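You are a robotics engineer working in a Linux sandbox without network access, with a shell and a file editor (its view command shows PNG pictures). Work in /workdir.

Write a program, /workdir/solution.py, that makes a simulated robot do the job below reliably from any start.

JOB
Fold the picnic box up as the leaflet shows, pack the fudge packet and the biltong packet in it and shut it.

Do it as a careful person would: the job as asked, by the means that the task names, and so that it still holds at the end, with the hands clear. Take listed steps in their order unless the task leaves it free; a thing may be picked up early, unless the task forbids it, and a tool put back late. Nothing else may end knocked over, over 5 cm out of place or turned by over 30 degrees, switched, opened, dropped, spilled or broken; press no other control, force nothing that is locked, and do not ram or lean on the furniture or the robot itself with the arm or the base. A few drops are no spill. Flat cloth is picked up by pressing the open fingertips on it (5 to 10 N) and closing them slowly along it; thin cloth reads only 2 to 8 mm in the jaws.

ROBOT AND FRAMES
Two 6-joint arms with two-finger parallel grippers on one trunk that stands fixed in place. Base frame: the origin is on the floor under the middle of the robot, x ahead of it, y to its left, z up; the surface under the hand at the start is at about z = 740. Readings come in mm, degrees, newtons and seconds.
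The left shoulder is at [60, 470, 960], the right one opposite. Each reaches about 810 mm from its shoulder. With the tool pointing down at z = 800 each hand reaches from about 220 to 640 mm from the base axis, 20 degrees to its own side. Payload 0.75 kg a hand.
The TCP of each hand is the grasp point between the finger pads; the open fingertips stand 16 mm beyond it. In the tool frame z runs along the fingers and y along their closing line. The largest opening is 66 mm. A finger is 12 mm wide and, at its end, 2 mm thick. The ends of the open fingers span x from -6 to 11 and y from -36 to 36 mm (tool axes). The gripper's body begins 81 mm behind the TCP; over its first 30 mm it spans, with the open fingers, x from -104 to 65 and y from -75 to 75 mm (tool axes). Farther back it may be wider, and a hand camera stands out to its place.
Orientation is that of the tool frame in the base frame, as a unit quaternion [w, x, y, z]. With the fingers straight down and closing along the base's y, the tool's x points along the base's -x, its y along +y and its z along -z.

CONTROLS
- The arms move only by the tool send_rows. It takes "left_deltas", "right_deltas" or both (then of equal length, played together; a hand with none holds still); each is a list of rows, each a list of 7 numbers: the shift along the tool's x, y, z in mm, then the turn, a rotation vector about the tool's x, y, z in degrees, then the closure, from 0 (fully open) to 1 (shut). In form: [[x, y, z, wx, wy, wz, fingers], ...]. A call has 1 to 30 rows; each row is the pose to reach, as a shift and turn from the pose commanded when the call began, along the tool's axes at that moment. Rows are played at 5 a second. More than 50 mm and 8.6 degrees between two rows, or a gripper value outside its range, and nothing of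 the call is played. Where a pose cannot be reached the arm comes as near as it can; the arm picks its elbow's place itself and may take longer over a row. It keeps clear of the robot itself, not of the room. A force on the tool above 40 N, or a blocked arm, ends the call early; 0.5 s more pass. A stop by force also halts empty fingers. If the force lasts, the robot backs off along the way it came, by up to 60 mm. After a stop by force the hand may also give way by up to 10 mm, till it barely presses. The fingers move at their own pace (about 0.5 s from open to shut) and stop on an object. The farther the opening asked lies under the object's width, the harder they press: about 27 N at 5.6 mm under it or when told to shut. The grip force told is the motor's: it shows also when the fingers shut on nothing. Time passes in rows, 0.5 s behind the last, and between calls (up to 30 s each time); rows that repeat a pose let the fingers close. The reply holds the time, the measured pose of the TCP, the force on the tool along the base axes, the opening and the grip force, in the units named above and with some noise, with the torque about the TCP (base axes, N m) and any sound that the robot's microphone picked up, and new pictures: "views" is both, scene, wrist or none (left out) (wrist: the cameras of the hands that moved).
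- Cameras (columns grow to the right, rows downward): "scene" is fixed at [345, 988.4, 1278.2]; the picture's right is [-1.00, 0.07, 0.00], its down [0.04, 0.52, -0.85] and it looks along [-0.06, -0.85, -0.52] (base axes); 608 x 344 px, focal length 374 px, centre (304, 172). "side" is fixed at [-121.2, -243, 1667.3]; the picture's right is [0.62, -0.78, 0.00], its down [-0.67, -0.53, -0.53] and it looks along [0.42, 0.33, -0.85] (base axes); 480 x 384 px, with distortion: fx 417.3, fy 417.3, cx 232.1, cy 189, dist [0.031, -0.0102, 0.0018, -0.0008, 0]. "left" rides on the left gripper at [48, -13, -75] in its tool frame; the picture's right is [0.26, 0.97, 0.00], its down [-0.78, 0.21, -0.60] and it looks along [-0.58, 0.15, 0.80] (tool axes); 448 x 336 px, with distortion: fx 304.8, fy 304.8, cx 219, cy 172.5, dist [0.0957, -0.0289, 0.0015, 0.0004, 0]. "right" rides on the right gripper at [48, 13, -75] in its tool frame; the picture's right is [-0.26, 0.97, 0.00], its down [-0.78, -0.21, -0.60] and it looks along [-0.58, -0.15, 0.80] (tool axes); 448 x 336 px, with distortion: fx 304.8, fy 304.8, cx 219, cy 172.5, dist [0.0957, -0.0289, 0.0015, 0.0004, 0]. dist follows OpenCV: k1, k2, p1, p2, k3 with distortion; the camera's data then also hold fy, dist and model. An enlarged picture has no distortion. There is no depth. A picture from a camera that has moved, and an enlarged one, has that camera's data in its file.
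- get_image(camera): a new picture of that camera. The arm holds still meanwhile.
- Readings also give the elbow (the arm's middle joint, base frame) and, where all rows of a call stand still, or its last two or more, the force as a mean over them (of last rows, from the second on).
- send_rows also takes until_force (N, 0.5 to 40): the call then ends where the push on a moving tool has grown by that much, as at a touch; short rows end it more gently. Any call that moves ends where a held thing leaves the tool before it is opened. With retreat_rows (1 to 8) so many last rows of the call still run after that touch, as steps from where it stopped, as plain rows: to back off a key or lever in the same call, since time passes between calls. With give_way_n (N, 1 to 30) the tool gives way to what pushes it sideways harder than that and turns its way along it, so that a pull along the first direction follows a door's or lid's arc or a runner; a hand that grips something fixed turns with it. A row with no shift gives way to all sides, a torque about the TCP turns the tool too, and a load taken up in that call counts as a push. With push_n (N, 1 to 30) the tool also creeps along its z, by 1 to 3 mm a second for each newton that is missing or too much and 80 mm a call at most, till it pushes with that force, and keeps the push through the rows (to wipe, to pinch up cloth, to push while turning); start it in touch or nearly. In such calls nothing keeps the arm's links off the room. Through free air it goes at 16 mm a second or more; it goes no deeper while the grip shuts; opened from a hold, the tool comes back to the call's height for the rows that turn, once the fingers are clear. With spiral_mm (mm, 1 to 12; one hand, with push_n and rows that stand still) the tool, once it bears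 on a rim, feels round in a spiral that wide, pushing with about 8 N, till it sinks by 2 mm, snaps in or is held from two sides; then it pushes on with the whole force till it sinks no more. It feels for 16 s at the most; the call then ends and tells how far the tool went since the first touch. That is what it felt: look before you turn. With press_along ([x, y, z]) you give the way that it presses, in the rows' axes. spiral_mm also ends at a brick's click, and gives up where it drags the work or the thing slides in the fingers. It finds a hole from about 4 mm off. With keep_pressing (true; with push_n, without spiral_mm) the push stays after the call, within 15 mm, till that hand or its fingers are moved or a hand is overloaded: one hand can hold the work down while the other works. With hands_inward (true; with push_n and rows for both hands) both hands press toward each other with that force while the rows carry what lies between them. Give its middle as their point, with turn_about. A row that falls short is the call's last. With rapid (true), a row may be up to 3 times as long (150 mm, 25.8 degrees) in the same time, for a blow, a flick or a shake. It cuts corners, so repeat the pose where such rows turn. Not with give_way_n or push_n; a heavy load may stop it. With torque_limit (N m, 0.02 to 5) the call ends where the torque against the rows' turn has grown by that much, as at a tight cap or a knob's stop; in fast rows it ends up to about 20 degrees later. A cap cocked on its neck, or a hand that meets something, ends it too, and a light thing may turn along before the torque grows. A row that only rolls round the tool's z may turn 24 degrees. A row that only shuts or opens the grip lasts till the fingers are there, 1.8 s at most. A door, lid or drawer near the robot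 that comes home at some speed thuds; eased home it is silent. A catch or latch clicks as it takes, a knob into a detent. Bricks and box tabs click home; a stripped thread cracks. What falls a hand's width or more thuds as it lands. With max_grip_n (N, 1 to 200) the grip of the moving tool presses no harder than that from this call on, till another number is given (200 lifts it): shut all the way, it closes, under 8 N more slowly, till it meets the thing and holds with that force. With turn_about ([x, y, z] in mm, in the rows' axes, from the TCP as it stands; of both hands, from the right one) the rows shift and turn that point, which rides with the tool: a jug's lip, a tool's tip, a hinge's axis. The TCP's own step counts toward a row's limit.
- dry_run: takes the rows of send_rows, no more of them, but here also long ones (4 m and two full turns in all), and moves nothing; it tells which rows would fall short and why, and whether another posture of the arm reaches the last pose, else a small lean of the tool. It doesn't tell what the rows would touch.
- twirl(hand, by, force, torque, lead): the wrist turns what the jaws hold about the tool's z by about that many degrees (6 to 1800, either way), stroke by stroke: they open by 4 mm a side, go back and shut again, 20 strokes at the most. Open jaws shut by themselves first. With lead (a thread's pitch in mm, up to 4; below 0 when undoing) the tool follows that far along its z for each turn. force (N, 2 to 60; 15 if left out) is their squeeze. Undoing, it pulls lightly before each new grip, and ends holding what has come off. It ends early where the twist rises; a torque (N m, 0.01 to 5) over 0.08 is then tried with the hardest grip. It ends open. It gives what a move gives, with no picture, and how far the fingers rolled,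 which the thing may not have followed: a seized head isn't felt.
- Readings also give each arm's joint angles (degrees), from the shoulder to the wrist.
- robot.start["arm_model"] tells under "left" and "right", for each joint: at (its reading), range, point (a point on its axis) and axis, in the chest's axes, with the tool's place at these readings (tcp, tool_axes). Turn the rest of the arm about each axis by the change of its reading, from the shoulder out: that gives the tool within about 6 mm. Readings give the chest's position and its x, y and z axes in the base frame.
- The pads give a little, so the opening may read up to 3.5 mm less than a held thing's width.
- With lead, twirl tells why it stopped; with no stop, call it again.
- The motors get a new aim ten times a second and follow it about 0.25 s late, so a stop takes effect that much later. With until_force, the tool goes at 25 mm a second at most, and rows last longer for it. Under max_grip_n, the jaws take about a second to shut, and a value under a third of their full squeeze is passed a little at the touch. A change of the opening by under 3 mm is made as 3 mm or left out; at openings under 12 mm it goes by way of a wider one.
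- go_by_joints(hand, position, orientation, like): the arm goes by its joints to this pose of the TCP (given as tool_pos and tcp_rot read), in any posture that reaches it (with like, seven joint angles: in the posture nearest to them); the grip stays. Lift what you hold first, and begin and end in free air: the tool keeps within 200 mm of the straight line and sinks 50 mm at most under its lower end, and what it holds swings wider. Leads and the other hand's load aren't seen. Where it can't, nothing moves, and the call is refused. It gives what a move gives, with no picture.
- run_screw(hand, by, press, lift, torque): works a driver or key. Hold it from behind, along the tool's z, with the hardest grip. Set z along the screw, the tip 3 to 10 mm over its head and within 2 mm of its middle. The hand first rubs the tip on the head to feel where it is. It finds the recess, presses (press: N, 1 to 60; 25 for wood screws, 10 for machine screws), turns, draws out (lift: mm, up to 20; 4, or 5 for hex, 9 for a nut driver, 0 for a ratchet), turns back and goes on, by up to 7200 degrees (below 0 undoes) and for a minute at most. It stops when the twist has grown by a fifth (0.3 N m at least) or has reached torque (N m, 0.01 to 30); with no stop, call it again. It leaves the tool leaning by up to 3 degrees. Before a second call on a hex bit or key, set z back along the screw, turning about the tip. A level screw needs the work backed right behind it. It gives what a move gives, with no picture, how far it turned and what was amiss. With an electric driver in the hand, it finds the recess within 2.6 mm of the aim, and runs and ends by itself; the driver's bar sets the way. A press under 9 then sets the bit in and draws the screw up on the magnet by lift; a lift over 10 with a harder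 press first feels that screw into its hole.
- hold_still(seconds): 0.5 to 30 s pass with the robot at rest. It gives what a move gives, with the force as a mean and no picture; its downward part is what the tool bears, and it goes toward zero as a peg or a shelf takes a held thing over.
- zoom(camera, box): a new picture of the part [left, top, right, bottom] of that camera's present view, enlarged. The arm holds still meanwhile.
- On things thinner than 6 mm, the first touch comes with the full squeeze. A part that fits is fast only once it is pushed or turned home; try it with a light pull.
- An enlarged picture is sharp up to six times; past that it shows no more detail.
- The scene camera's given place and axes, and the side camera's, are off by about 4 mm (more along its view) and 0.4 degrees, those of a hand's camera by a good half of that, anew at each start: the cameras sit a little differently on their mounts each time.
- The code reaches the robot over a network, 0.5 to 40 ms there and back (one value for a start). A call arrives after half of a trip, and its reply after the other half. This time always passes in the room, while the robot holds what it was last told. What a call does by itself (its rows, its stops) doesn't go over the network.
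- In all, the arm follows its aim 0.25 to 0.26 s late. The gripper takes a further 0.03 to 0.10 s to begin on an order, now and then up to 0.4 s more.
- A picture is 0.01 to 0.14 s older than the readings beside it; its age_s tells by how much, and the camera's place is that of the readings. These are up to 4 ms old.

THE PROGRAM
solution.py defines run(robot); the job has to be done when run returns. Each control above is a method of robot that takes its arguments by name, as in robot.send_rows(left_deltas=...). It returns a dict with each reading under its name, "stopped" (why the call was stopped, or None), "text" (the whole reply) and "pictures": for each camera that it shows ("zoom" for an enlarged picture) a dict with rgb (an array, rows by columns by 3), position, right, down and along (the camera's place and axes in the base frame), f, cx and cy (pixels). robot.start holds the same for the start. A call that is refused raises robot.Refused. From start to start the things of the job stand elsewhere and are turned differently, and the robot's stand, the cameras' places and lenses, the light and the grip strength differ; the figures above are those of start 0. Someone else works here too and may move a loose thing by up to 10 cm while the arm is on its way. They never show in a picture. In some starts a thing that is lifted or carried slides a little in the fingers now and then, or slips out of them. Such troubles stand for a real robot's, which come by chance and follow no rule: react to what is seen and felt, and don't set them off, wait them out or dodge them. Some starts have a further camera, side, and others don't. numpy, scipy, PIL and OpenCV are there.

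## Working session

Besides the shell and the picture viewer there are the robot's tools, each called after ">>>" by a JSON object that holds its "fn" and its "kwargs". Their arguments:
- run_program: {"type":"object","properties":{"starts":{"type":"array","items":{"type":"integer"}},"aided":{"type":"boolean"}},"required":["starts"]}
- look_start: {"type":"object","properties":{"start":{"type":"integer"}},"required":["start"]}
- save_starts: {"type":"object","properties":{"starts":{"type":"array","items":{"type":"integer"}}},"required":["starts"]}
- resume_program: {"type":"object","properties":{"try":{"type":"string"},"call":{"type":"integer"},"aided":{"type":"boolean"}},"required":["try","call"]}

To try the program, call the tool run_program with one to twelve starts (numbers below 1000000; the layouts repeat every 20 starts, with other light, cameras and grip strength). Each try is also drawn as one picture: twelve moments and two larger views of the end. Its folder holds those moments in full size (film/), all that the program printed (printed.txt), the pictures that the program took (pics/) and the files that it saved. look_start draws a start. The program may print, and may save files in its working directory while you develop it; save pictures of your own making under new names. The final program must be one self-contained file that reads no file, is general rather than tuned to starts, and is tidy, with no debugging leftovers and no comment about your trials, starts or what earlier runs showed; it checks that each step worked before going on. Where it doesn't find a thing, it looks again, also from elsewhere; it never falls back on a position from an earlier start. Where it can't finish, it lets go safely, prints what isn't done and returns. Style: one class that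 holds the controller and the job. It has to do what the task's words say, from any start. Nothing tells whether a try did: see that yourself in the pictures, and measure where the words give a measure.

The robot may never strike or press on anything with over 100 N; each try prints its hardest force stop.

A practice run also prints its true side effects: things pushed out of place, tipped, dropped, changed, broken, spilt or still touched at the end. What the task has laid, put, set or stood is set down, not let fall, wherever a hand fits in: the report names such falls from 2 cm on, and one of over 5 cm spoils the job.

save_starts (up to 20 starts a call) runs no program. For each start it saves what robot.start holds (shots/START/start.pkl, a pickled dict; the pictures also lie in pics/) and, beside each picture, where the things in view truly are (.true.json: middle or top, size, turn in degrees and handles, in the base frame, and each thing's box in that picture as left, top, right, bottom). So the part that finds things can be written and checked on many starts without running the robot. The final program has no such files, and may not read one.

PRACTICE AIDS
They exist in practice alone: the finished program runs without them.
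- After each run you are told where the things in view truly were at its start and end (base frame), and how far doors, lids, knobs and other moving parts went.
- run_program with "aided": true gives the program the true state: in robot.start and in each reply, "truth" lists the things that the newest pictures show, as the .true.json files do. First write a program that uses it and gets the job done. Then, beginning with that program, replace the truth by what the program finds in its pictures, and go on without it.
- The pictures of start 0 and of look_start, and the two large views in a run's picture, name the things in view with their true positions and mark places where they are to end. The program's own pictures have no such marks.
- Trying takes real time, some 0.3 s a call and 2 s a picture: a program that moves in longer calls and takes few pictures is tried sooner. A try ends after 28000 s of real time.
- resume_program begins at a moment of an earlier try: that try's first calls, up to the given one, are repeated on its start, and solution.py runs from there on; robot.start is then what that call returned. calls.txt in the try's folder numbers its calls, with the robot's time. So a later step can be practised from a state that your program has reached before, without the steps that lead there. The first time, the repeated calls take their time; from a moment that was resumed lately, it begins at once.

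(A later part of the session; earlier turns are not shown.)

View /workdir/dev/scene0.png

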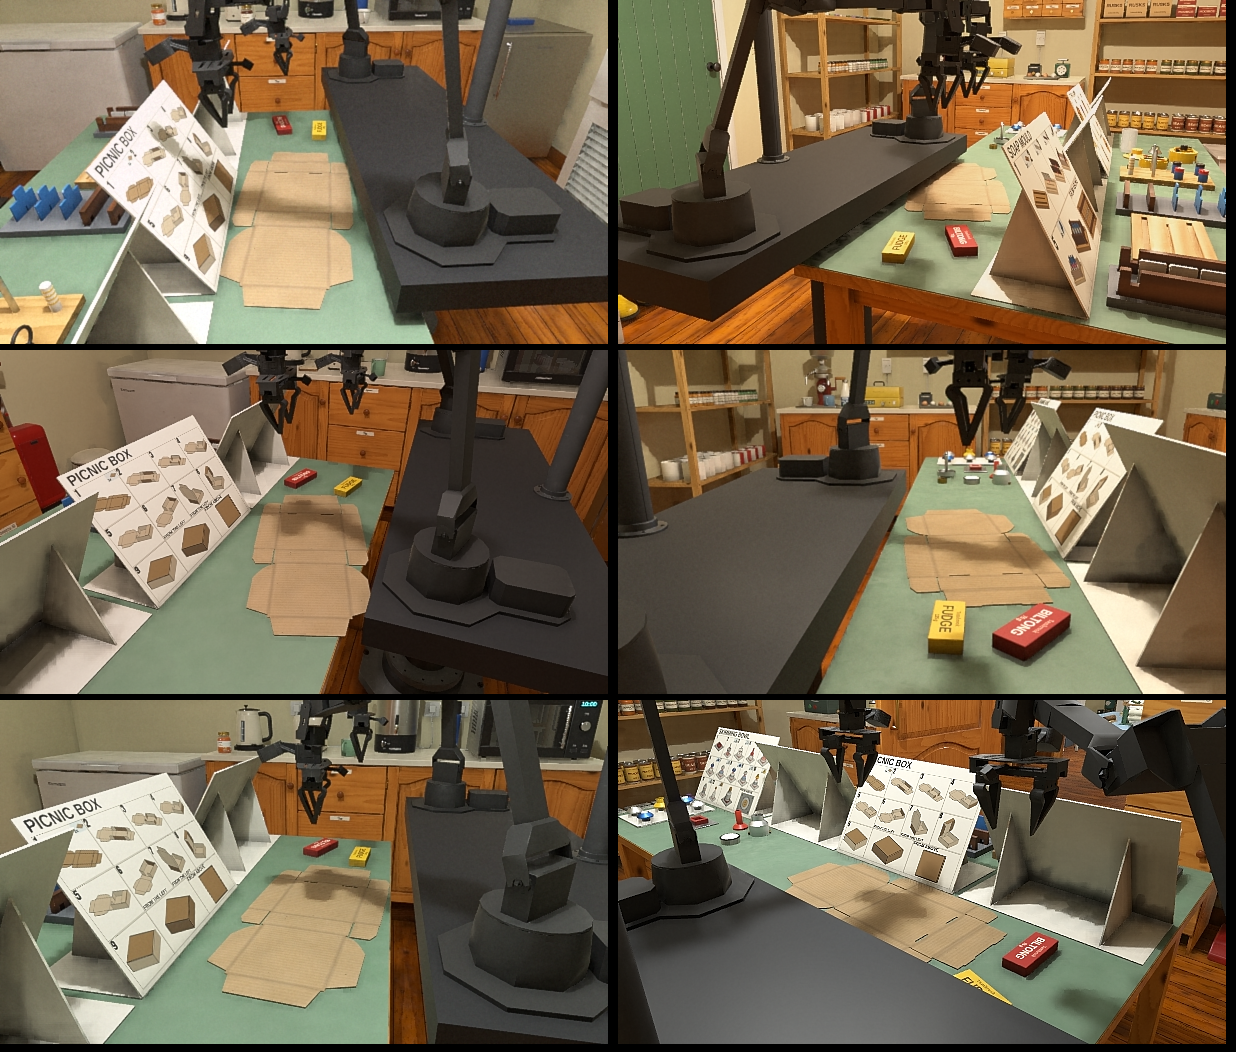

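View /workdir/dev/scene6.png

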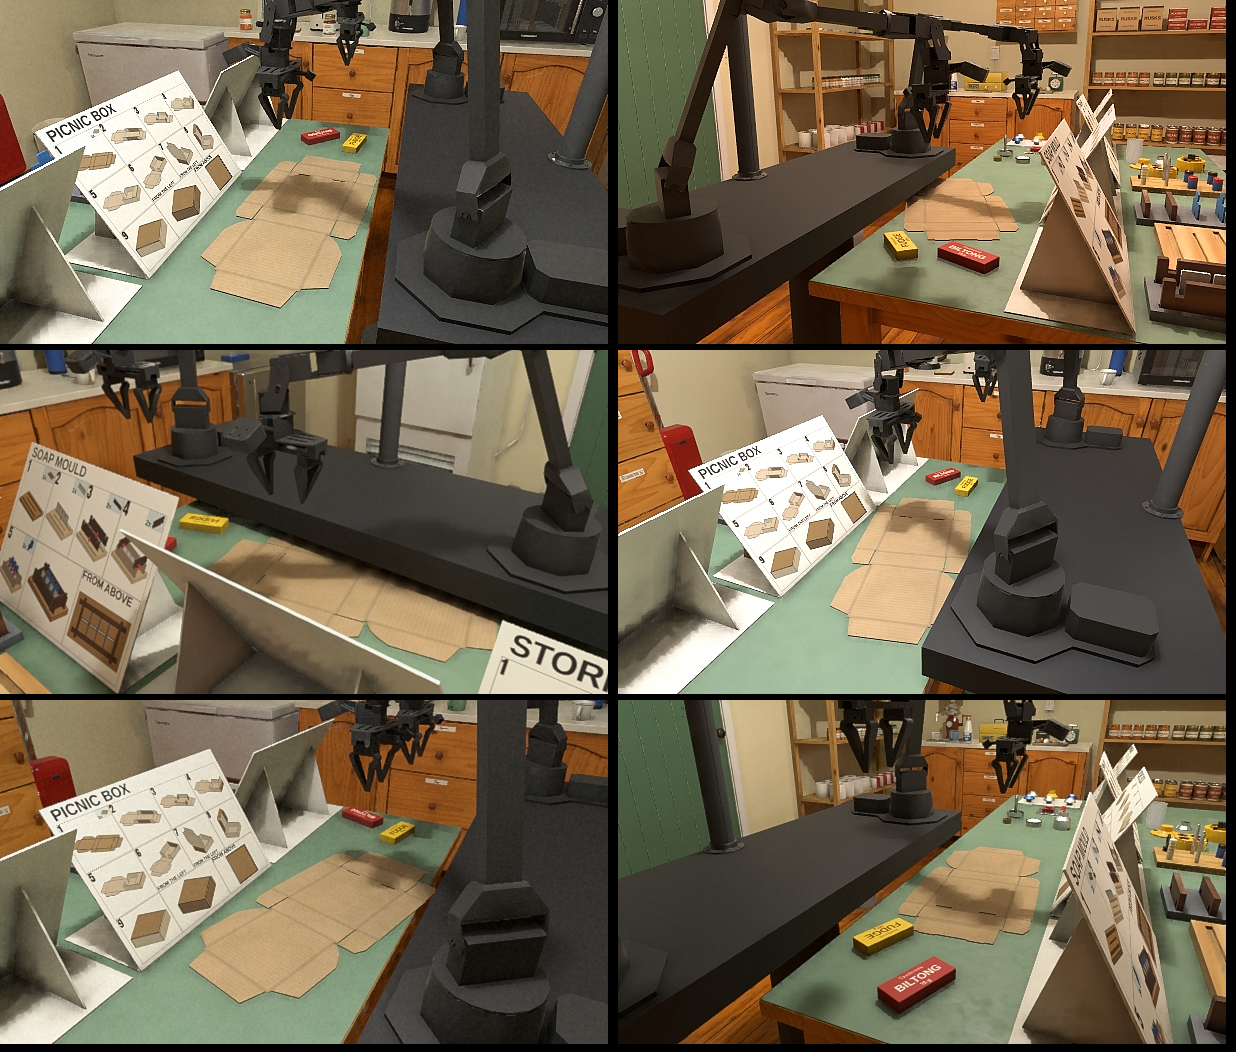

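View /workdir/dev/scene12.png

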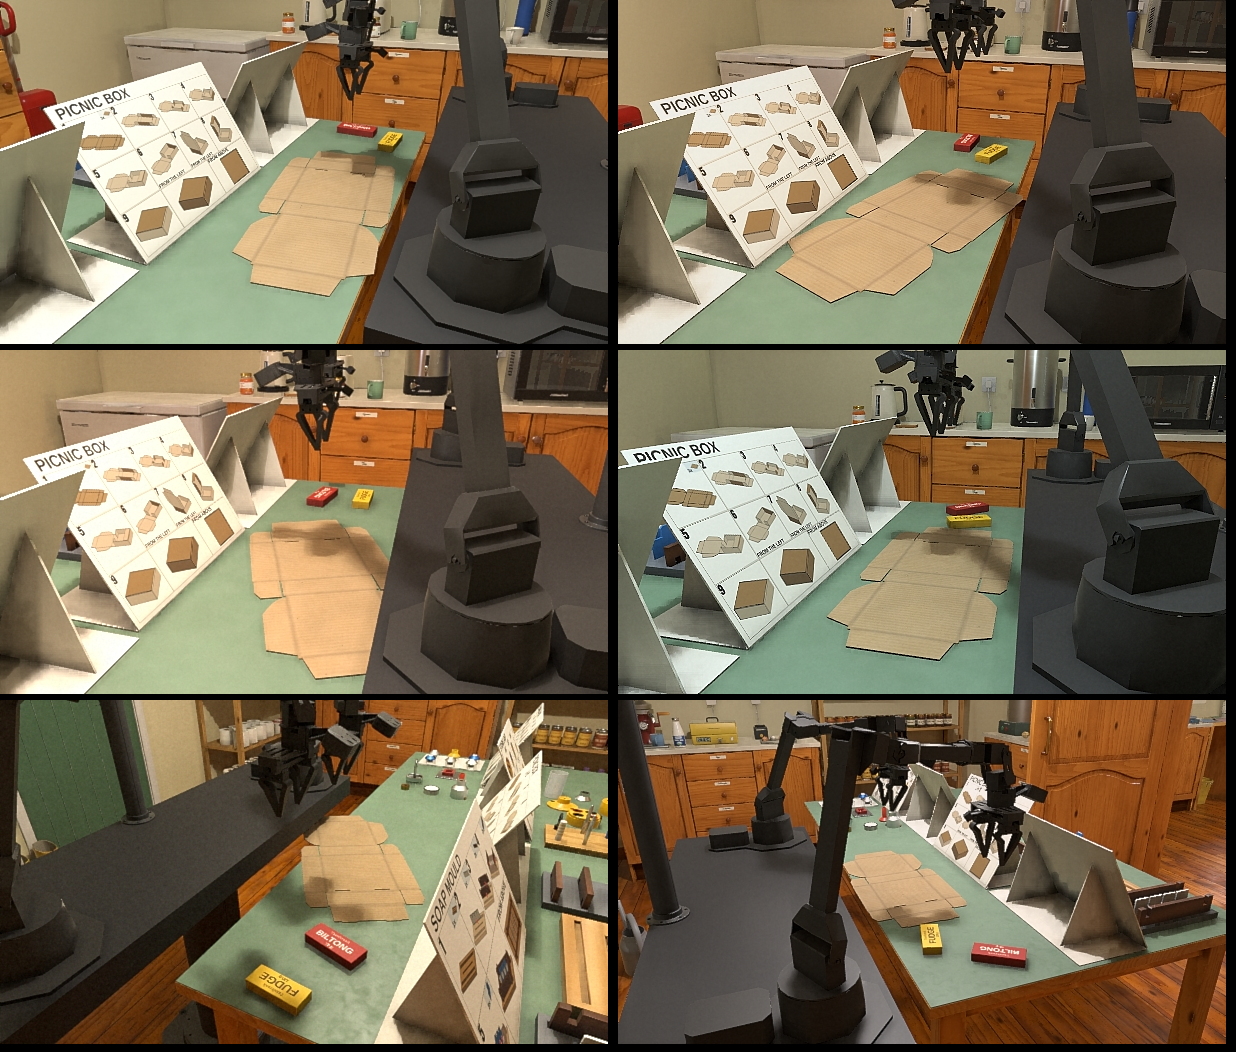

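```bash
cd /workdir; cat > solution.py <<'E'
import numpy as np, os, time
def run(robot):
    print(os.getcwd(), os.listdir('.'))
    print(robot.start.keys())
    for t in robot.start.get('truth',[]): print(t)
    r=robot.zoom(camera='scene', box=[240,50,400,210])
    print(r['text'])
    for box in ([250,75,320,125],[310,80,380,135],[245,110,315,160],[300,115,370,170],[240,140,310,190],[290,145,360,200]):
        robot.zoom(camera='scene', box=box)
    r=robot.zoom(camera='scene', box=[160,150,400,290])
    r=robot.get_image(camera='side')
E
```

```text
(no output)
```

>>> {"fn": "run_program", "kwargs": {"starts": [5], "aided": true}}

```text
start 5: the program ran to its end; ended at 0 s after 9 calls; force stops 0; side effects: none; picture: runs/002_start5/film.png
truly, at the start (base frame, mm): picnic box middle [385.0, 211.0, 741.0], turned -1.0 degrees; fudge packet middle [255.0, -66.0, 751.0], turned -107.0 degrees; picnic box inside top [385.0, 213.0, 743.0], turned -1.0 degrees; biltong packet middle [418.0, -70.0, 751.0], turned 179.0 degrees; picnic box back wall middle [388.0, 329.0, 741.0], turned to -0.0 degrees (shut 90.0, open 0.0); picnic box lid middle [391.0, 442.0, 741.0], turned to 0.0 degrees (shut 90.0, open 0.0); picnic box inner wall middle [381.0, 34.0, 741.0], turned to -0.0 degrees (shut 90.0, open 0.0); picnic box wall top middle [382.0, 63.0, 741.0], turned to -0.0 degrees (shut 90.0, open 0.0); picnic box left back ear middle [275.0, 331.0, 741.0], turned to 0.0 degrees (shut 90.0, open 0.0); picnic box left lid wing middle [289.0, 448.0, 741.0], turned to 0.0 degrees (shut 90.0, open 0.0); picnic box right back ear middle [501.0, 326.0, 741.0], turned to 0.0 degrees (shut 90.0, open 0.0); picnic box leaflet middle [624.0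, 411.0, 873.0], turned -90.0 degrees; picnic box right lid wing middle [494.0, 443.0, 741.0], turned to 0.0 degrees (shut 90.0, open 0.0); picnic box front wall middle [382.0, 93.0, 741.0], turned to -0.0 degrees (shut 90.0, open 0.0); picnic box left front ear middle [269.0, 96.0, 741.0], turned to -0.0 degrees (shut 90.0, open 0.0); picnic box lid flap middle [394.0, 551.0, 741.0], turned to 0.0 degrees (shut 90.0, open 0.0)
truly, at the end (base frame, mm): picnic box middle [385.0, 211.0, 741.0], turned -1.0 degrees; fudge packet middle [255.0, -66.0, 751.0], turned -107.0 degrees; picnic box inside top [385.0, 213.0, 743.0], turned -1.0 degrees; biltong packet middle [418.0, -70.0, 751.0], turned 179.0 degrees; picnic box back wall middle [388.0, 329.0, 741.0], turned to -0.0 degrees (shut 90.0, open 0.0); picnic box lid middle [391.0, 442.0, 741.0], turned to 0.0 degrees (shut 90.0, open 0.0); picnic box inner wall middle [381.0, 34.0, 741.0], turned to -0.0 degrees (shut 90.0, open 0.0); picnic box wall top middle [382.0, 63.0, 741.0], turned to -0.0 degrees (shut 90.0, open 0.0); picnic box left back ear middle [275.0, 331.0, 741.0], turned to 0.0 degrees (shut 90.0, open 0.0); picnic box left lid wing middle [289.0, 448.0, 741.0], turned to 0.0 degrees (shut 90.0, open 0.0); picnic box right back ear middle [501.0, 326.0, 741.0], turned to 0.0 degrees (shut 90.0, open 0.0); picnic box leaflet middle [624.0, 411.0, 873.0], turned -90.0 degrees; picnic box right lid wing middle [494.0, 443.0, 741.0], turned to 0.0 degrees (shut 90.0, open 0.0); picnic box front wall middle [382.0, 93.0, 741.0], turned to -0.0 degrees (shut 90.0, open 0.0); picnic box left front ear middle [269.0, 96.0, 741.0], turned to -0.0 degrees (shut 90.0, open 0.0); picnic box lid flap middle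 [394.0, 551.0, 741.0], turned to 0.0 degrees (shut 90.0, open 0.0)
truly, parts that move: picnic box back wall turns from 90 (shut) to 0 (open) degrees: -0 at the start, -0 to -0 on the way, -0 at the end; picnic box lid turns from 90 (shut) to 0 (open) degrees: 0 at the start, 0 to 0 on the way, 0 at the end; picnic box inner wall turns from 90 (shut) to 0 (open) degrees: -0 at the start, -0 to -0 on the way, -0 at the end; picnic box wall top turns from 90 (shut) to 0 (open) degrees: -0 at the start, -0 to -0 on the way, -0 at the end; picnic box left back ear turns from 90 (shut) to 0 (open) degrees: 0 at the start, 0 to 0 on the way, 0 at the end; picnic box left lid wing turns from 90 (shut) to 0 (open) degrees: 0 at the start, 0 to 0 on the way, 0 at the end; picnic box right back ear turns from 90 (shut) to 0 (open) degrees: 0 at the start, 0 to 0 on the way, 0 at the end; picnic box right lid wing turns from 90 (shut) to 0 (open) degrees: 0 at the start, 0 to 0 on the way, 0 at the end
9.0, 'tilt': 0, 'foot_top_z': [740.0, 762.0]}
{'name': 'picnic box back wall', 'centre': [388.0, 329.0, 741.0], 'moves': 'turns', 'axis': [1.0, -0.03, 0.0], 'pivot': [388.0, 303.0, 741.0], 'now': -0.0, 'shut_open': [90.0, 0.0]}
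{'name': 'picnic box lid', 'centre': [391.0, 442.0, 741.0], 'moves': 'turns', 'axis': [1.0, -0.03, 0.0], 'pivot': [389.0, 356.0, 741.0], 'now': 0.0, 'shut_open': [90.0, 0.0]}
{'name': 'picnic box inner wall', 'centre': [381.0, 34.0, 741.0], 'handles': [[380.0, 15.0, 741.0]], 'moves': 'turns', 'axis': [-1.0, 0.03, 0.0], 'pivot': [382.0, 60.0, 741.0], 'now': -0.0, 'shut_open': [90.0, 0.0]}
{'name': 'picnic box wall top', 'centre': [382.0, 63.0, 741.0], 'moves': 'turns', 'axis': [-1.0, 0.03, 0.0], 'pivot': [382.0, 66.0, 741.0], 'now': -0.0, 'shut_open': [90.0, 0.0]}
{'name': 'picnic box left back ear', 'centre': [275.0, 331.0, 741.0], 'handles': [[287.0, 354.0, 741.0]], 'moves': 'turns', 'axis': [1.0, -0.03, 0.0], 'pivot': [274.0, 302.0, 741.0], 'now': 0.0, 'shut_open': [90.0, 0.0]}
{'name': 'picnic box left lid wing', 'centre': [289.0, 448.0, 741.0], 'handles': [[273.0, 461.0, 741.0]], 'moves': 'turns', 'axis': [0.03, 1.0, 0.0], 'pivot': [309.0, 444.0, 741.0], 'now': 0.0, 'shut_open': [90.0, 0.0]}
{'name': 'picnic box right back ear', 'centre': [501.0, 326.0, 741.0], 'handles': [[498.0, 348.0, 741.0]], 'moves': 'turns', 'axis': [1.0, -0.03, 0.0], 'pivot': [501.0, 296.0, 741.0], 'now': 0.0, 'shut_open': [90.0, 0.0]}
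{'name': 'picnic box leaflet', 'centre': [624.0, 411.0, 873.0], 'size': [420.0, 193.0, 265.0], 'yaw': -90.0, 'tilt': 0, 'foot_top_z': [740.0, 1005.0]}
{'name': 'picnic box right lid wing', 'centre': [494.0, 443.0, 741.0], 'handles': [[511.0, 455.0, 741.0]], 'moves': 'turns', 'axis': [-0.03, -1.0, 0.0], 'pivot': [473.0, 440.0, 741.0], 'now': 0.0, 'shut_open': [90.0, 0.0]}
{'name': 'picnic box front wall', 'centre': [382.0, 93.0, 741.0], 'moves': 'turns', 'axis': [-1.0, 0.03, 0.0], 'pivot': [383.0, 119.0, 741.0], 'now': -0.0, 'shut_open': [90.0, 0.0]}
{'name': 'picnic box left front ear', 'centre': [269.0, 96.0, 741.0], 'handles': [[279.0, 73.0, 741.0]], 'moves': 'turns', 'axis': [-1.0, 0.03, 0.0], 'pivot': [269.0, 126.0, 741.0], 'now': -0.0, 'shut_open': [90.0, 0.0]}
{'name': 'picnic box lid flap', 'centre': [394.0, 551.0, 741.0], 'handles': [[394.0, 566.0, 741.0]], 'moves': 'turns', 'axis': [1.0, -0.03, 0.0], 'pivot': [393.0, 529.0, 741.0], 'now': 0.0, 'shut_open': [90.0, 0.0]}
2.15 times; it has an f, cx and cy of its own
```

```bash
cd /workdir; ls -R runs/002_start5 | head -60; head -c 600 runs/002_start5/printed.txt; cat runs/002_start5/calls.txt; python3 -c "
from PIL import Image
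import glob
for f in sorted(glob.glob('runs/002_start5/pics/*.png')): print(f, Image.open(f).size)"
```

```text
runs/002_start5:
calls.txt
film
film.png
pics
printed.txt
solution.py

runs/002_start5/film:
00_0s.png
01_0s.png
02_0s.png
03_0s.png
04_0s.png
05_0s.png
06_0s.png
07_0s.png
08_0s.png
09_0s.png
10_0s.png
11_0s.png

runs/002_start5/pics:
000_left.json
000_left.png
000_right.json
000_right.png
000_scene.json
000_scene.png
000_side.json
000_side.png
001_zoom.json
001_zoom.png
002_zoom.json
002_zoom.png
003_zoom.json
003_zoom.png
004_zoom.json
004_zoom.png
005_zoom.json
005_zoom.png
006_zoom.json
006_zoom.png
007_zoom.json
007_zoom.png
008_zoom.json
008_zoom.png
009_side.json
009_side.png
/workdir/runs/002_start5 ['.link', 'solution.py', 'printed.txt', 'pics']
dict_keys(['stopped', 'text', 'time', 'left_tool_pos', 'left_tcp_rot', 'left_force', 'left_ft_torque', 'left_finger_gap', 'left_grasp_force', 'left_joint angles', 'left_elbow', 'right_tool_pos', 'right_tcp_rot', 'right_force', 'right_ft_torque', 'right_finger_gap', 'right_grasp_force', 'right_joint angles', 'right_elbow', 'chest position', 'chest axes', 'truth', 'pictures', 'arm_model'])
{'name': 'picnic box', 'centre': [385.0, 211.0, 741.0], 'size': [173.0, 183.0, 3.0], 'yaw': -1.0, 'tilt': 0, 'foot_top_z': [740.0, 743.01 0.0 s zoom
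2 0.1 s zoom
3 0.1 s zoom
4 0.1 s zoom
5 0.1 s zoom
6 0.1 s zoom
7 0.1 s zoom
8 0.1 s zoom
9 0.1 s get_image
runs/002_start5/pics/000_left.png (448, 336)
runs/002_start5/pics/000_right.png (448, 336)
runs/002_start5/pics/000_scene.png (608, 344)
runs/002_start5/pics/000_side.png (480, 384)
runs/002_start5/pics/001_zoom.png (608, 344)
runs/002_start5/pics/002_zoom.png (608, 344)
runs/002_start5/pics/003_zoom.png (608, 344)
runs/002_start5/pics/004_zoom.png (608, 344)
runs/002_start5/pics/005_zoom.png (608, 344)
runs/002_start5/pics/006_zoom.png (608, 344)
runs/002_start5/pics/007_zoom.png (608, 344)
runs/002_start5/pics/008_zoom.png (608, 344)
runs/002_start5/pics/009_side.png (480, 384)
```

```bash
cd /workdir; cat > dev/mont.py <<'E'
import sys
from PIL import Image, ImageDraw
def mont(files,out,cols=2,scale=1.0,label=True):
    ims=[Image.open(f).convert('RGB') for f in files]
    ims=[i.resize((int(i.width*scale),int(i.height*scale)),Image.LANCZOS) for i in ims]
    w=max(i.width for i in ims); h=max(i.height for i in ims)
    rows=(len(ims)+cols-1)//cols
    W=Image.new('RGB',(cols*(w+4),rows*(h+4)))
    d=ImageDraw.Draw(W)
    for k,i in enumerate(ims):
        x,y=(k%cols)*(w+4),(k//cols)*(h+4)
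        W.paste(i,(x,y))
        if label: d.text((x+3,y+2),files[k].split('/')[-1][:-4],fill=(255,255,0),stroke_width=1,stroke_fill=(0,0,0))
    W.save(out)
if __name__=='__main__':
    mont(sys.argv[4:],sys.argv[1],int(sys.argv[2]),float(sys.argv[3]))
E
python3 dev/mont.py dev/m.png 2 1.0 runs/002_start5/pics/00[1-8]_zoom.png
```

```text
(no output)
```

View /workdir/dev/m.png

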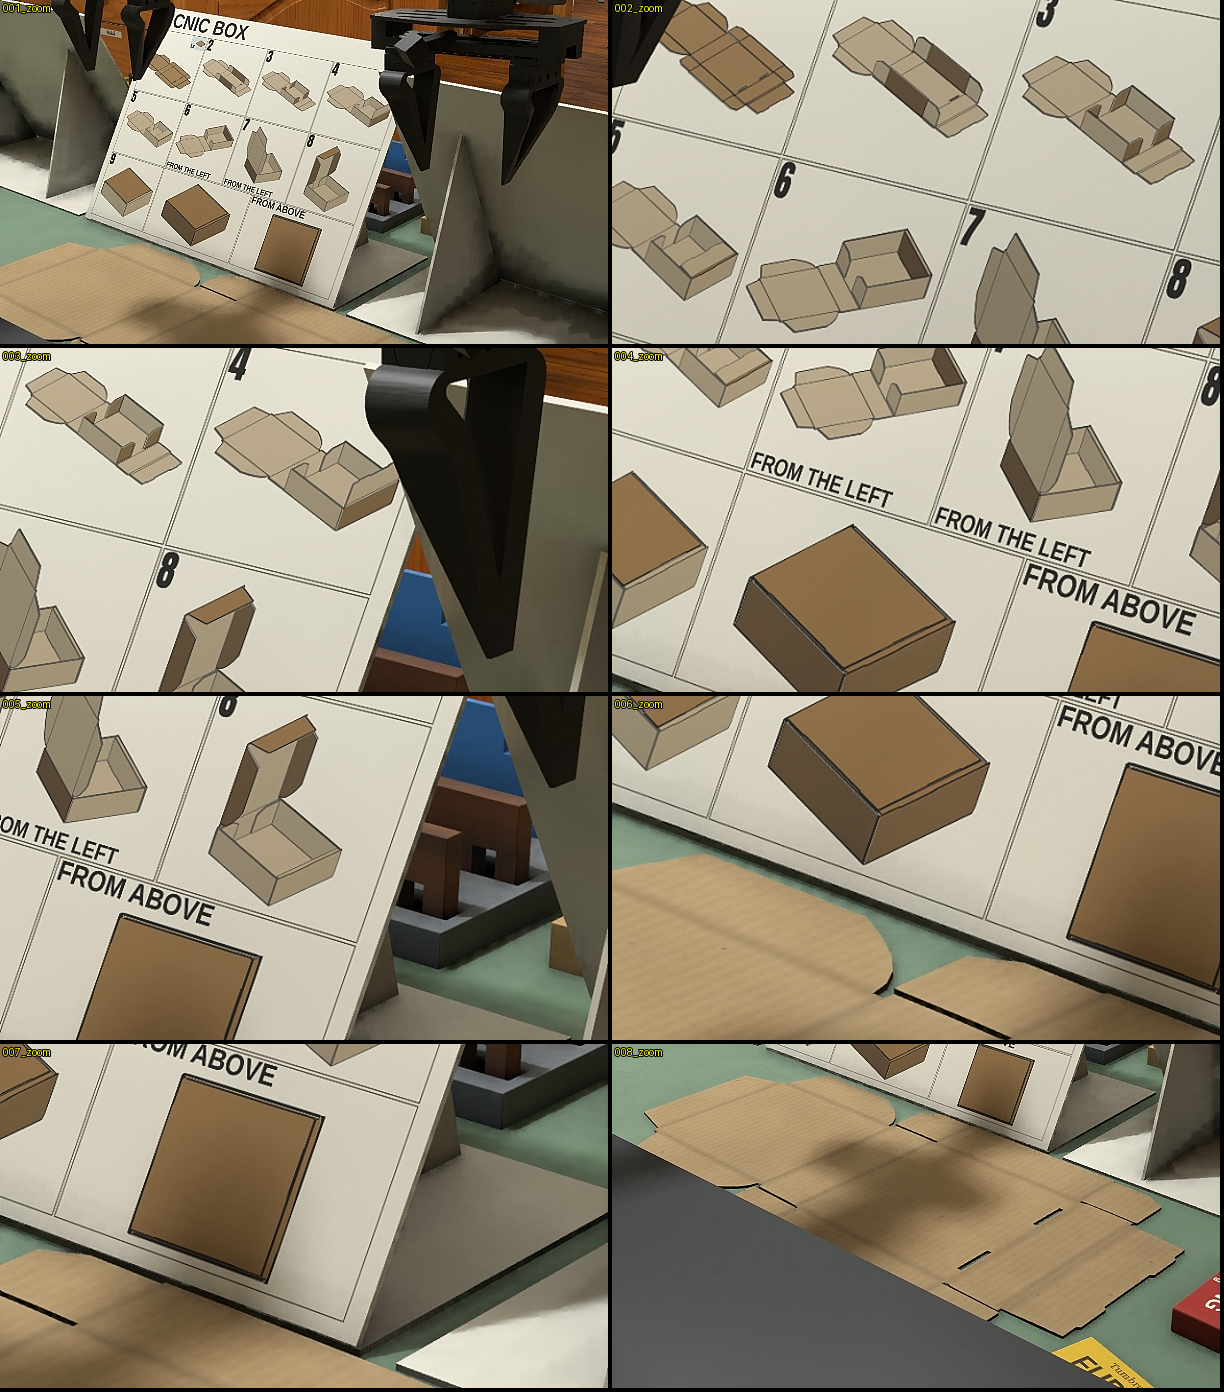

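```bash
cd /workdir; python3 dev/mont.py dev/m.png 5 0.66 $(for s in $(seq 0 19); do echo shots/$s/pics/000_side.png; done); python3 dev/mont.py dev/m2.png 5 0.6 $(for s in $(seq 0 19); do echo shots/$s/pics/000_left.png; done); for s in $(seq 0 19); do cat shots/$s/pics/000_side.json | cut -c1-50; echo; done
```

```text
{"position": [-121.2, -243.0, 1667.3], "right": [0

{"position": [-310.7, 823.6, 1835.9], "right": [-0

{"position": [-295.2, -457.7, 1727.1], "right": [0

{"position": [123.6, 914.0, 1354.4], "right": [-0.

{"position": [-173.1, -467.9, 1411.7], "right": [0

{"position": [-76.9, 914.4, 1368.9], "right": [-0.

{"position": [946.9, 220.9, 1551.7], "right": [-0.

{"position": [162.4, 950.6, 1374.8], "right": [-0.

{"position": [88.3, 814.0, 1405.8], "right": [-0.9

{"position": [-178.1, -401.8, 1457.9], "right": [0

{"position": [-380.2, 955.5, 2171.5], "right": [-0

{"position": [-236.2, -337.3, 1487.5], "right": [0

{"position": [-228.8, -433.6, 1408.0], "right": [0

{"position": [956.7, -708.3, 1718.1], "right": [0.

{"position": [775.8, 519.6, 1539.8], "right": [-0.

{"position": [-188.1, -482.5, 1525.5], "right": [0

{"position": [113.1, 67.8, 1830.7], "right": [-0.0

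{"position": [232.3, 813.0, 1449.9], "right": [-0.

{"position": [-101.2, -404.8, 1537.9], "right": [0

{"position": [537.5, 1115.5, 1690.3], "right": [-0
```

View /workdir/dev/m.png

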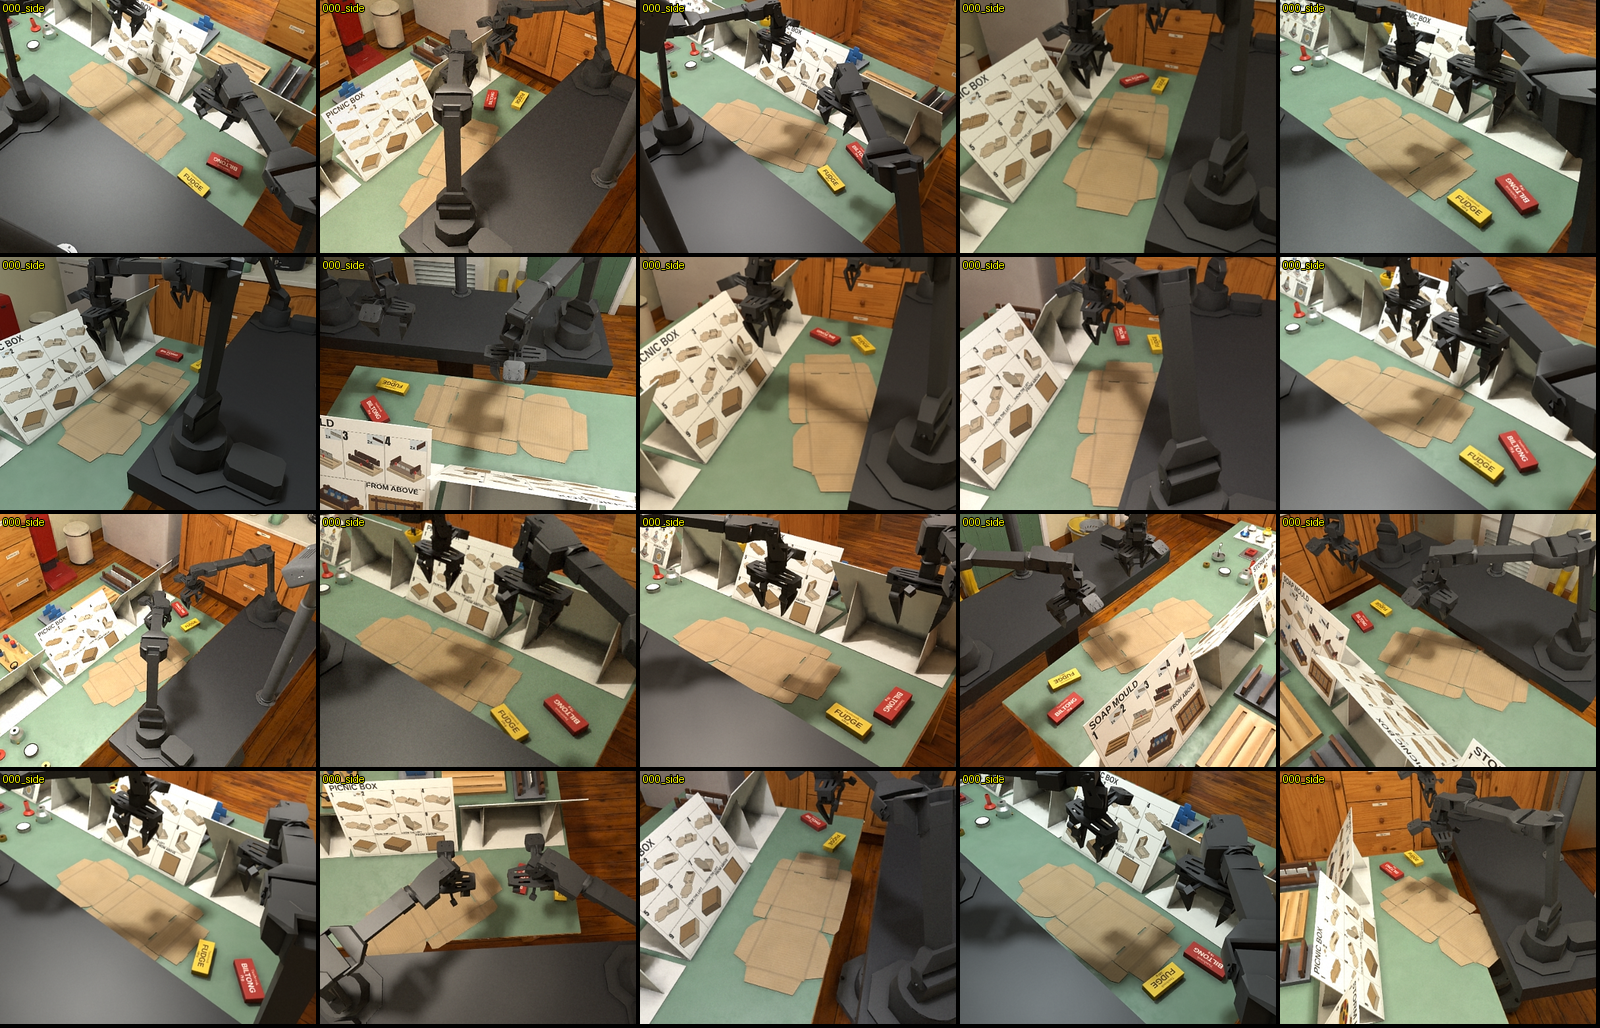

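View /workdir/dev/m2.png

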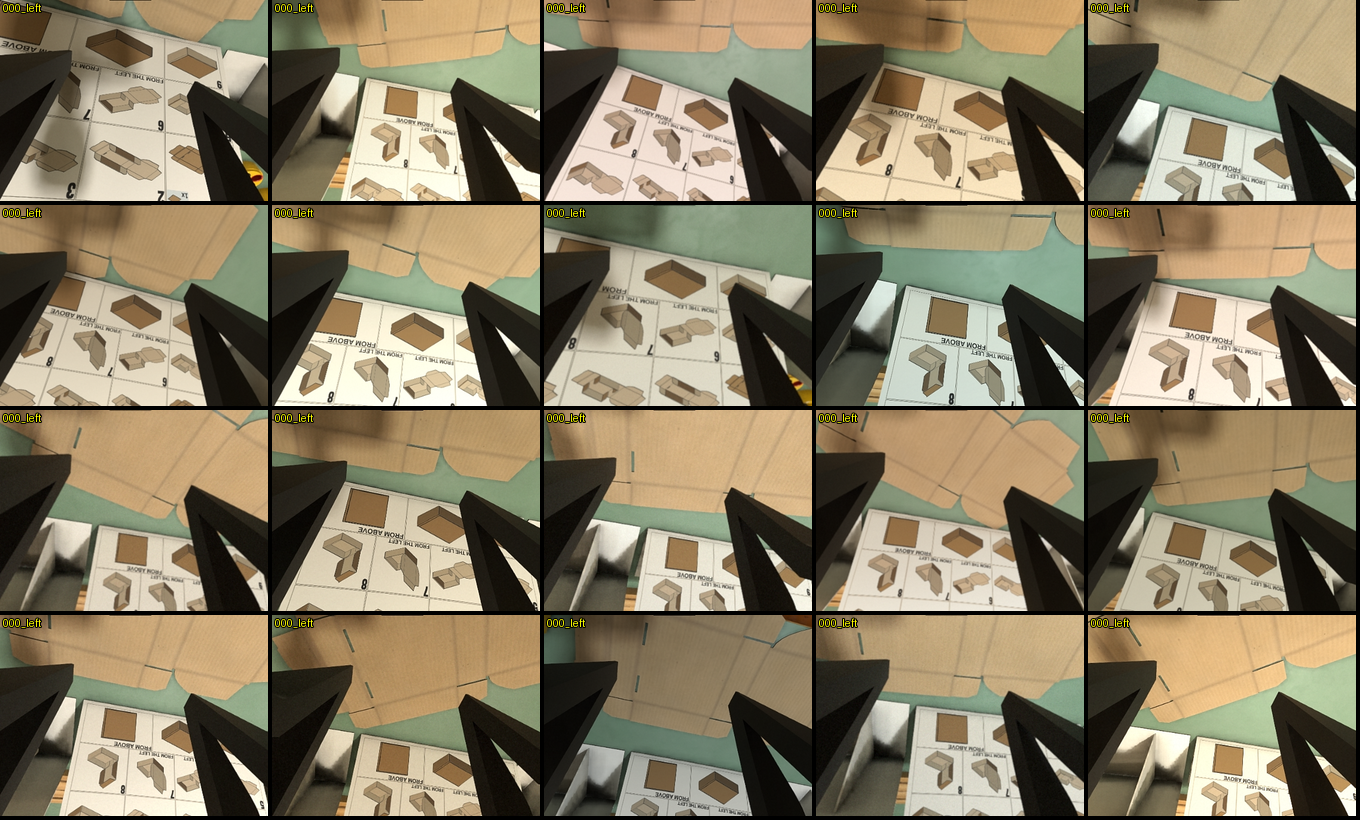

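```bash
cd /workdir; cat > dev/lib.py <<'E'
import numpy as np, pickle, math
from scipy.spatial.transform import Rotation as Rot
np.set_printoptions(precision=1,suppress=True,linewidth=200)
H=('left','right')
def q2R(q): return Rot.from_quat([q[1],q[2],q[3],q[0]]).as_matrix()
def R2q(R):
    q=Rot.from_matrix(R).as_quat(); return [float(q[3]),float(q[0]),float(q[1]),float(q[2])]
def rv(v): return Rot.from_rotvec(np.radians(np.asarray(v,float))).as_matrix()
def lg(R): return np.degrees(Rot.from_matrix(R).as_rotvec())
def Rx(a): return rv([a,0,0])
def Ry(a): return rv([0,a,0])
def Rz(a): return rv([0,0,a])
DOWN=np.diag([-1.,1,-1])
def A(*a): return np.array(a,float)
class Ctl:
    def __init__(s,robot):
        s.robot=robot; s.r=robot.start; s.log=[]
        s.cmd={h:s.meas(h) for h in H}
        s.g={h:float(np.clip(1-s.r[h+'_finger_gap']/66,0,1)) for h in H}
        for h in H:
            if s.r[h+'_grasp_force']>5: s.g[h]=1.0
        s.truth={}
        s.note(s.r)
    def note(s,r):
        if 'left_tool_pos' in r: s.r=r
        for t in r.get('truth',[]) or []: s.truth[t['name'].replace('picnic box ','')]=dict(t,t=r.get('time'))
        s.log.append({k:v for k,v in r.items()})
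        return r
    def save(s): pickle.dump(s.log,open('log.pkl','wb'))
    def meas(s,h): return np.array(s.r[h+'_tool_pos'],float),q2R(s.r[h+'_tcp_rot'])
    def force(s,h): return np.array(s.r[h+'_force'],float)
    def play(s,paths,**kw):
        n=max(len(p) for p in paths.values())
        paths={h:list(p)+[p[-1]]*(n-len(p)) for h,p in paths.items()}
        views=kw.pop('views',None)
        for k in range(0,n,30):
            args={}
            for h,p in paths.items():
                p0,R0=s.cmd[h]
                args[h+'_deltas']=[[float(x) for x in (*(R0.T@(q-p0)),*lg(R0.T@R),g)] for q,R,g in p[k:k+30]]
            if views and k+30>=n: args['views']=views
            r=s.note(s.robot.send_rows(**args,**kw))
            for h,p in paths.items():
                q,R,g=p[k:k+30][-1]; s.cmd[h]=(q,R); s.g[h]=g
            if r['stopped']:
                print('STOPPED',r['stopped'])
                for h in paths: s.cmd[h]=s.meas(h)
                break
        return r
    def line(s,h,wps,mm=30,deg=6,hold=0):
        p0,R0=s.cmd[h]; g=s.g[h]; out=[]
        for w in wps:
            p,R,g1=(list(w)+[None,None])[:3]
            p=p0 if p is None else np.asarray(p,float); R=R0 if R is None else R
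            g1=g if g1 is None else g1
            d=lg(R0.T@R)
            n=max(1,math.ceil(np.linalg.norm(p-p0)/mm),math.ceil(np.linalg.norm(d)/deg))
            out+=[(p0+(p-p0)*i/n,R0@rv(d*i/n),g1) for i in range(1,n+1)]
            p0,R0,g=p,R,g1
        return out+[out[-1]]*hold
    def go(s,h,p=None,R=None,g=None,mm=30,deg=6,hold=0,**kw):
        return s.play({h:s.line(h,[(p,R,g)],mm,deg,hold)},**kw)
    def both(s,l,r,mm=30,deg=6,hold=0,**kw):
        return s.play({'left':s.line('left',[l],mm,deg,hold),'right':s.line('right',[r],mm,deg,hold)},**kw)
    def st(s,h,tag=''):
        p,R=s.meas(h); c,C=s.cmd[h]
        print(f"{tag} t={s.r['time']:.1f} {h} p={p} cmd-p={c-p} rot={lg(C@R.T)} F={s.force(h)} gap={s.r[h+'_finger_gap']} gf={s.r[h+'_grasp_force']}")
    def pic(s,cam):
        r=s.note(s.robot.get_image(camera=cam)); return r['pictures'][cam]
    def zoom(s,cam,box):
        r=s.note(s.robot.zoom(camera=cam,box=[float(b) for b in box])); return r['pictures']['zoom']
    def zoom_at(s,cam,P,width):
        c=s.robot.start['pictures'].get(cam) or s.pic(cam)
        d=np.asarray(P,float)-c['position']; z=d@c['along']
        u=c['cx']+c['f']*(d@c['right'])/z; v=c['cy']+c['f']*(d@c['down'])/z
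        hh,ww=c['rgb'].shape[:2]; w=width/2*c['f']/z; h=w*hh/ww
        return s.zoom(cam,[max(0,u-w),max(0,v-h),min(ww,u+w),min(hh,v+h)])
    def angles(s):
        return {k:t['now'] for k,t in s.truth.items() if 'now' in t and t['t']==s.log[-1].get('time')}
E
cat > dev/e1.py <<'E'
def run(robot):
    c=Ctl(robot)
    b=c.truth['picnic box']; B=A(*b['centre']); Q=Rz(b['yaw'])
    c.both((A(330,520,1100),Rz(60)@DOWN,0),(A(330,-400,1100),DOWN,0))
    print(c.r['text'])
    for h in H: c.st(h)
    c.zoom_at('side',B+Q@A(0,80,0),680)
    for v in (-140,-20,100,220,320):
        for u in (-70,70):
            c.zoom_at('side',B+Q@A(u,v,0),230)
    c.go('right',A(330,-100,950),DOWN,0); c.st('right')
    c.zoom_at('side',A(330,-100,1000),300)
    c.zoom_at('scene',A(330,-100,1000),450)
    c.go('right',A(330,-100,950),Rz(90)@DOWN,0); c.st('right')
    c.zoom_at('scene',A(330,-100,1000),450)
    c.zoom_at('scene',A(330,-100,970),250)
    c.go('right',g=1,hold=3); c.st('right')
    c.zoom_at('scene',A(330,-100,970),250)
    c.pic('right')
    c.go('right',A(330,-100,950),DOWN); c.st('right')
    c.zoom_at('scene',A(330,-100,970),250)
    print(c.r['text'])
    c.save()
E
cat dev/lib.py dev/e1.py > solution.py
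```

```text
(no output)
```

>>> {"fn": "run_program", "kwargs": {"starts": [6], "aided": true}}

```text
start 6: the program ran to its end; ended at 15 s after 23 calls; force stops 0; side effects: none; picture: runs/003_start6/film.png
truly, at the start (base frame, mm): picnic box middle [373.0, 155.0, 741.0], turned -4.0 degrees; fudge packet middle [315.0, -164.0, 751.0], turned -99.0 degrees; picnic box inside top [373.0, 157.0, 743.0], turned -4.0 degrees; biltong packet middle [429.0, -187.0, 751.0], turned 46.0 degrees; picnic box back wall middle [382.0, 273.0, 741.0], turned to -0.0 degrees (shut 90.0, open 0.0); picnic box right back ear middle [494.0, 264.0, 741.0], turned to 0.0 degrees (shut 90.0, open 0.0); picnic box right side middle [486.0, 147.0, 741.0], turned to 0.0 degrees (shut 90.0, open 0.0); picnic box lid middle [390.0, 386.0, 741.0], turned to 0.0 degrees (shut 90.0, open 0.0); picnic box left back ear middle [269.0, 281.0, 741.0], turned to 0.0 degrees (shut 90.0, open 0.0); picnic box right lid wing middle [493.0, 382.0, 741.0], turned to 0.0 degrees (shut 90.0, open 0.0); picnic box left side middle [260.0, 163.0, 741.0], turned to 0.0 degrees (shut 90.0, open 0.0); picnic box inner wall middle [360.0, -22.0, 741.0], turned to -0.0 degrees (shut 90.0, open 0.0); picnic box left lid wing middle [287.0, 397.0, 741.0], turned to 0.0 degrees (shut 90.0, open 0.0); picnic box leaflet middle [674.0, 311.0, 873.0], turned -90.0 degrees; picnic box wall top middle [362.0, 7.0, 741.0], turned to -0.0 degrees (shut 90.0, open 0.0); picnic box front wall middle [364.0, 37.0, 741.0], turned to -0.0 degrees (shut 90.0, open 0.0)
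truly, at the end (base frame, mm): picnic box middle [373.0, 155.0, 741.0], turned -4.0 degrees; fudge packet middle [315.0, -164.0, 751.0], turned -99.0 degrees; picnic box inside top [373.0, 157.0, 743.0], turned -4.0 degrees; biltong packet middle [429.0, -187.0, 751.0], turned 46.0 degrees; picnic box inner wall middle [360.0, -22.0, 741.0], turned to -0.0 degrees (shut 90.0, open 0.0); picnic box wall top middle [362.0, 7.0, 741.0], turned to -0.0 degrees (shut 90.0, open 0.0); picnic box front wall middle [364.0, 37.0, 741.0], turned to -0.0 degrees (shut 90.0, open 0.0); picnic box left front ear middle [252.0, 46.0, 741.0], turned to -0.0 degrees (shut 90.0, open 0.0); picnic box right front ear middle [477.0, 30.0, 741.0], turned to -0.0 degrees (shut 90.0, open 0.0); picnic box left side middle [260.0, 163.0, 741.0], turned to 0.0 degrees (shut 90.0, open 0.0); picnic box right side middle [486.0, 147.0, 741.0], turned to 0.0 degrees (shut 90.0, open 0.0); picnic box lid flap middle [398.0, 494.0, 741.0], turned to 0.0 degrees (shut 90.0, open 0.0); soap mould leaflet middle [676.0, -126.0, 873.0], turned 90.0 degrees; picnic box left lid wing middle [287.0, 397.0, 741.0], turned to 0.0 degrees (shut 90.0, open 0.0); picnic box lid middle [390.0, 386.0, 741.0], turned to 0.0 degrees (shut 90.0, open 0.0); picnic box right lid wing middle [493.0, 382.0, 741.0], turned to 0.0 degrees (shut 90.0, open 0.0)
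truly, parts that move: picnic box back wall turns from 90 (shut) to 0 (open) degrees: -0 at the start, -0 to -0 on the way, -0 at the end; picnic box right back ear turns from 90 (shut) to 0 (open) degrees: 0 at the start, 0 to 0 on the way, 0 at the end; picnic box right side turns from 90 (shut) to 0 (open) degrees: 0 at the start, 0 to 0 on the way, 0 at the end; picnic box lid turns from 90 (shut) to 0 (open) degrees: 0 at the start, 0 to 0 on the way, 0 at the end; picnic box left back ear turns from 90 (shut) to 0 (open) degrees: 0 at the start, 0 to 0 on the way, 0 at the end; picnic box right lid wing turns from 90 (shut) to 0 (open) degrees: 0 at the start, 0 to 0 on the way, 0 at the end; picnic box left side turns from 90 (shut) to 0 (open) degrees: 0 at the start, 0 to 0 on the way, 0 at the end; picnic box inner wall turns from 90 (shut) to 0 (open) degrees: -0 at the start, -0 to -0 on the way, -0 at the end
time: 2.8
left_tool_pos: [327.7, 519.9, 1093.8]
left_tcp_rot: [-0.008, -0.497, 0.868, -0.003]
left_force: [0.1, 0.5, -2.4]
left_ft_torque: [0.0, -0.05, -0.04]
left_finger_gap: 66.1
left_grasp_force: 0.1
left_joint angles: [-11.0, -15.7, 0.0, 100.2, 0.7, 96.2, 48.6]
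left_elbow: [36.8, 464.9, 1265.2]
right_tool_pos: [330.5, -399.1, 1098.9]
right_tcp_rot: [-0.001, 0.003, 1.0, 0.004]
right_force: [2.9, 1.4, 0.8]
right_ft_torque: [0.01, -0.08, -0.05]
right_finger_gap: 66.1
right_grasp_force: 0.0
right_joint angles: [14.3, -14.7, 0.0, 98.3, 0.6, 96.4, 14.6]
right_elbow: [42.1, -475.1, 1265.0]
left joints allow a turn about the tool's z of: [220.0, -120.0]
right joints allow a turn about the tool's z of: [160.0, -180.0]
chest position: [-0.1, 0.1, 959.8]
chest axes: [[1.0, 0.0, 0.0], [0.0, 1.0, 0.0], [0.0, 0.0, 1.0]]
 t=2.8 left p=[ 327.7  519.9 1093.8] cmd-p=[2.3 0.1 6.2] rot=[ 0.8 -0.6  0.4] F=[ 0.1  0.5 -2.4] gap=66.1 gf=0.1
 t=2.8 right p=[ 330.5 -399.1 1098.9] cmd-p=[-0.5 -0.9  1.1] rot=[-0.5 -0.1  0.3] F=[2.9 1.4 0.8] gap=66.1 gf=0.0
 t=5.9 right p=[ 328.6 -104.8  951. ] cmd-p=[ 1.4  4.8 -1. ] rot=[ 0.1 -0.1  0.1] F=[-2.5 -3.5  0.7] gap=66.1 gf=0.0
 t=9.7 right p=[ 330.7 -102.   951.4] cmd-p=[-0.7  2.  -1.4] rot=[0.  0.  0.9] F=[-1.1 -2.3 -0.4] gap=66.1 gf=0.1
 t=11.5 right p=[ 330.5 -101.7  951.4] cmd-p=[-0.5  1.7 -1.4] rot=[-0.2  0.   0.6] F=[-1.  -2.  -0.4] gap=0.0 gf=23.3
 t=15.3 right p=[ 331.3 -101.   951.3] cmd-p=[-1.3  1.  -1.3] rot=[-0.2  0.2 -0.5] F=[0.4 0.4 0.3] gap=0.0 gf=23.5
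time: 15.3
left_tool_pos: [328.2, 520.0, 1096.3]
left_tcp_rot: [-0.005, -0.498, 0.867, -0.005]
left_force: [0.4, 0.7, -1.2]
left_ft_torque: [0.05, -0.04, -0.05]
left_finger_gap: 66.1
left_grasp_force: 0.0
left_joint angles: [-11.1, -15.8, 0.0, 99.8, 0.7, 96.3, 48.7]
left_elbow: [36.0, 465.1, 1265.0]
right_tool_pos: [331.3, -101.0, 951.3]
right_tcp_rot: [0.002, -0.004, 1.0, 0.002]
right_force: [0.4, 0.4, 0.3]
right_ft_torque: [-0.04, -0.02, 0.04]
right_finger_gap: 0.0
right_grasp_force: 23.5
right_joint angles: [53.7, 21.3, 0.0, 81.6, 0.0, 76.9, 53.2]
right_elbow: [156.9, -337.1, 1218.1]
right joints allow a turn about the tool's z of: [120.0, -230.0]
chest position: [-0.1, 0.1, 959.8]
chest axes: [[1.0, 0.0, 0.0], [0.0, 1.0, 0.0], [0.0, 0.0, 1.0]]
```

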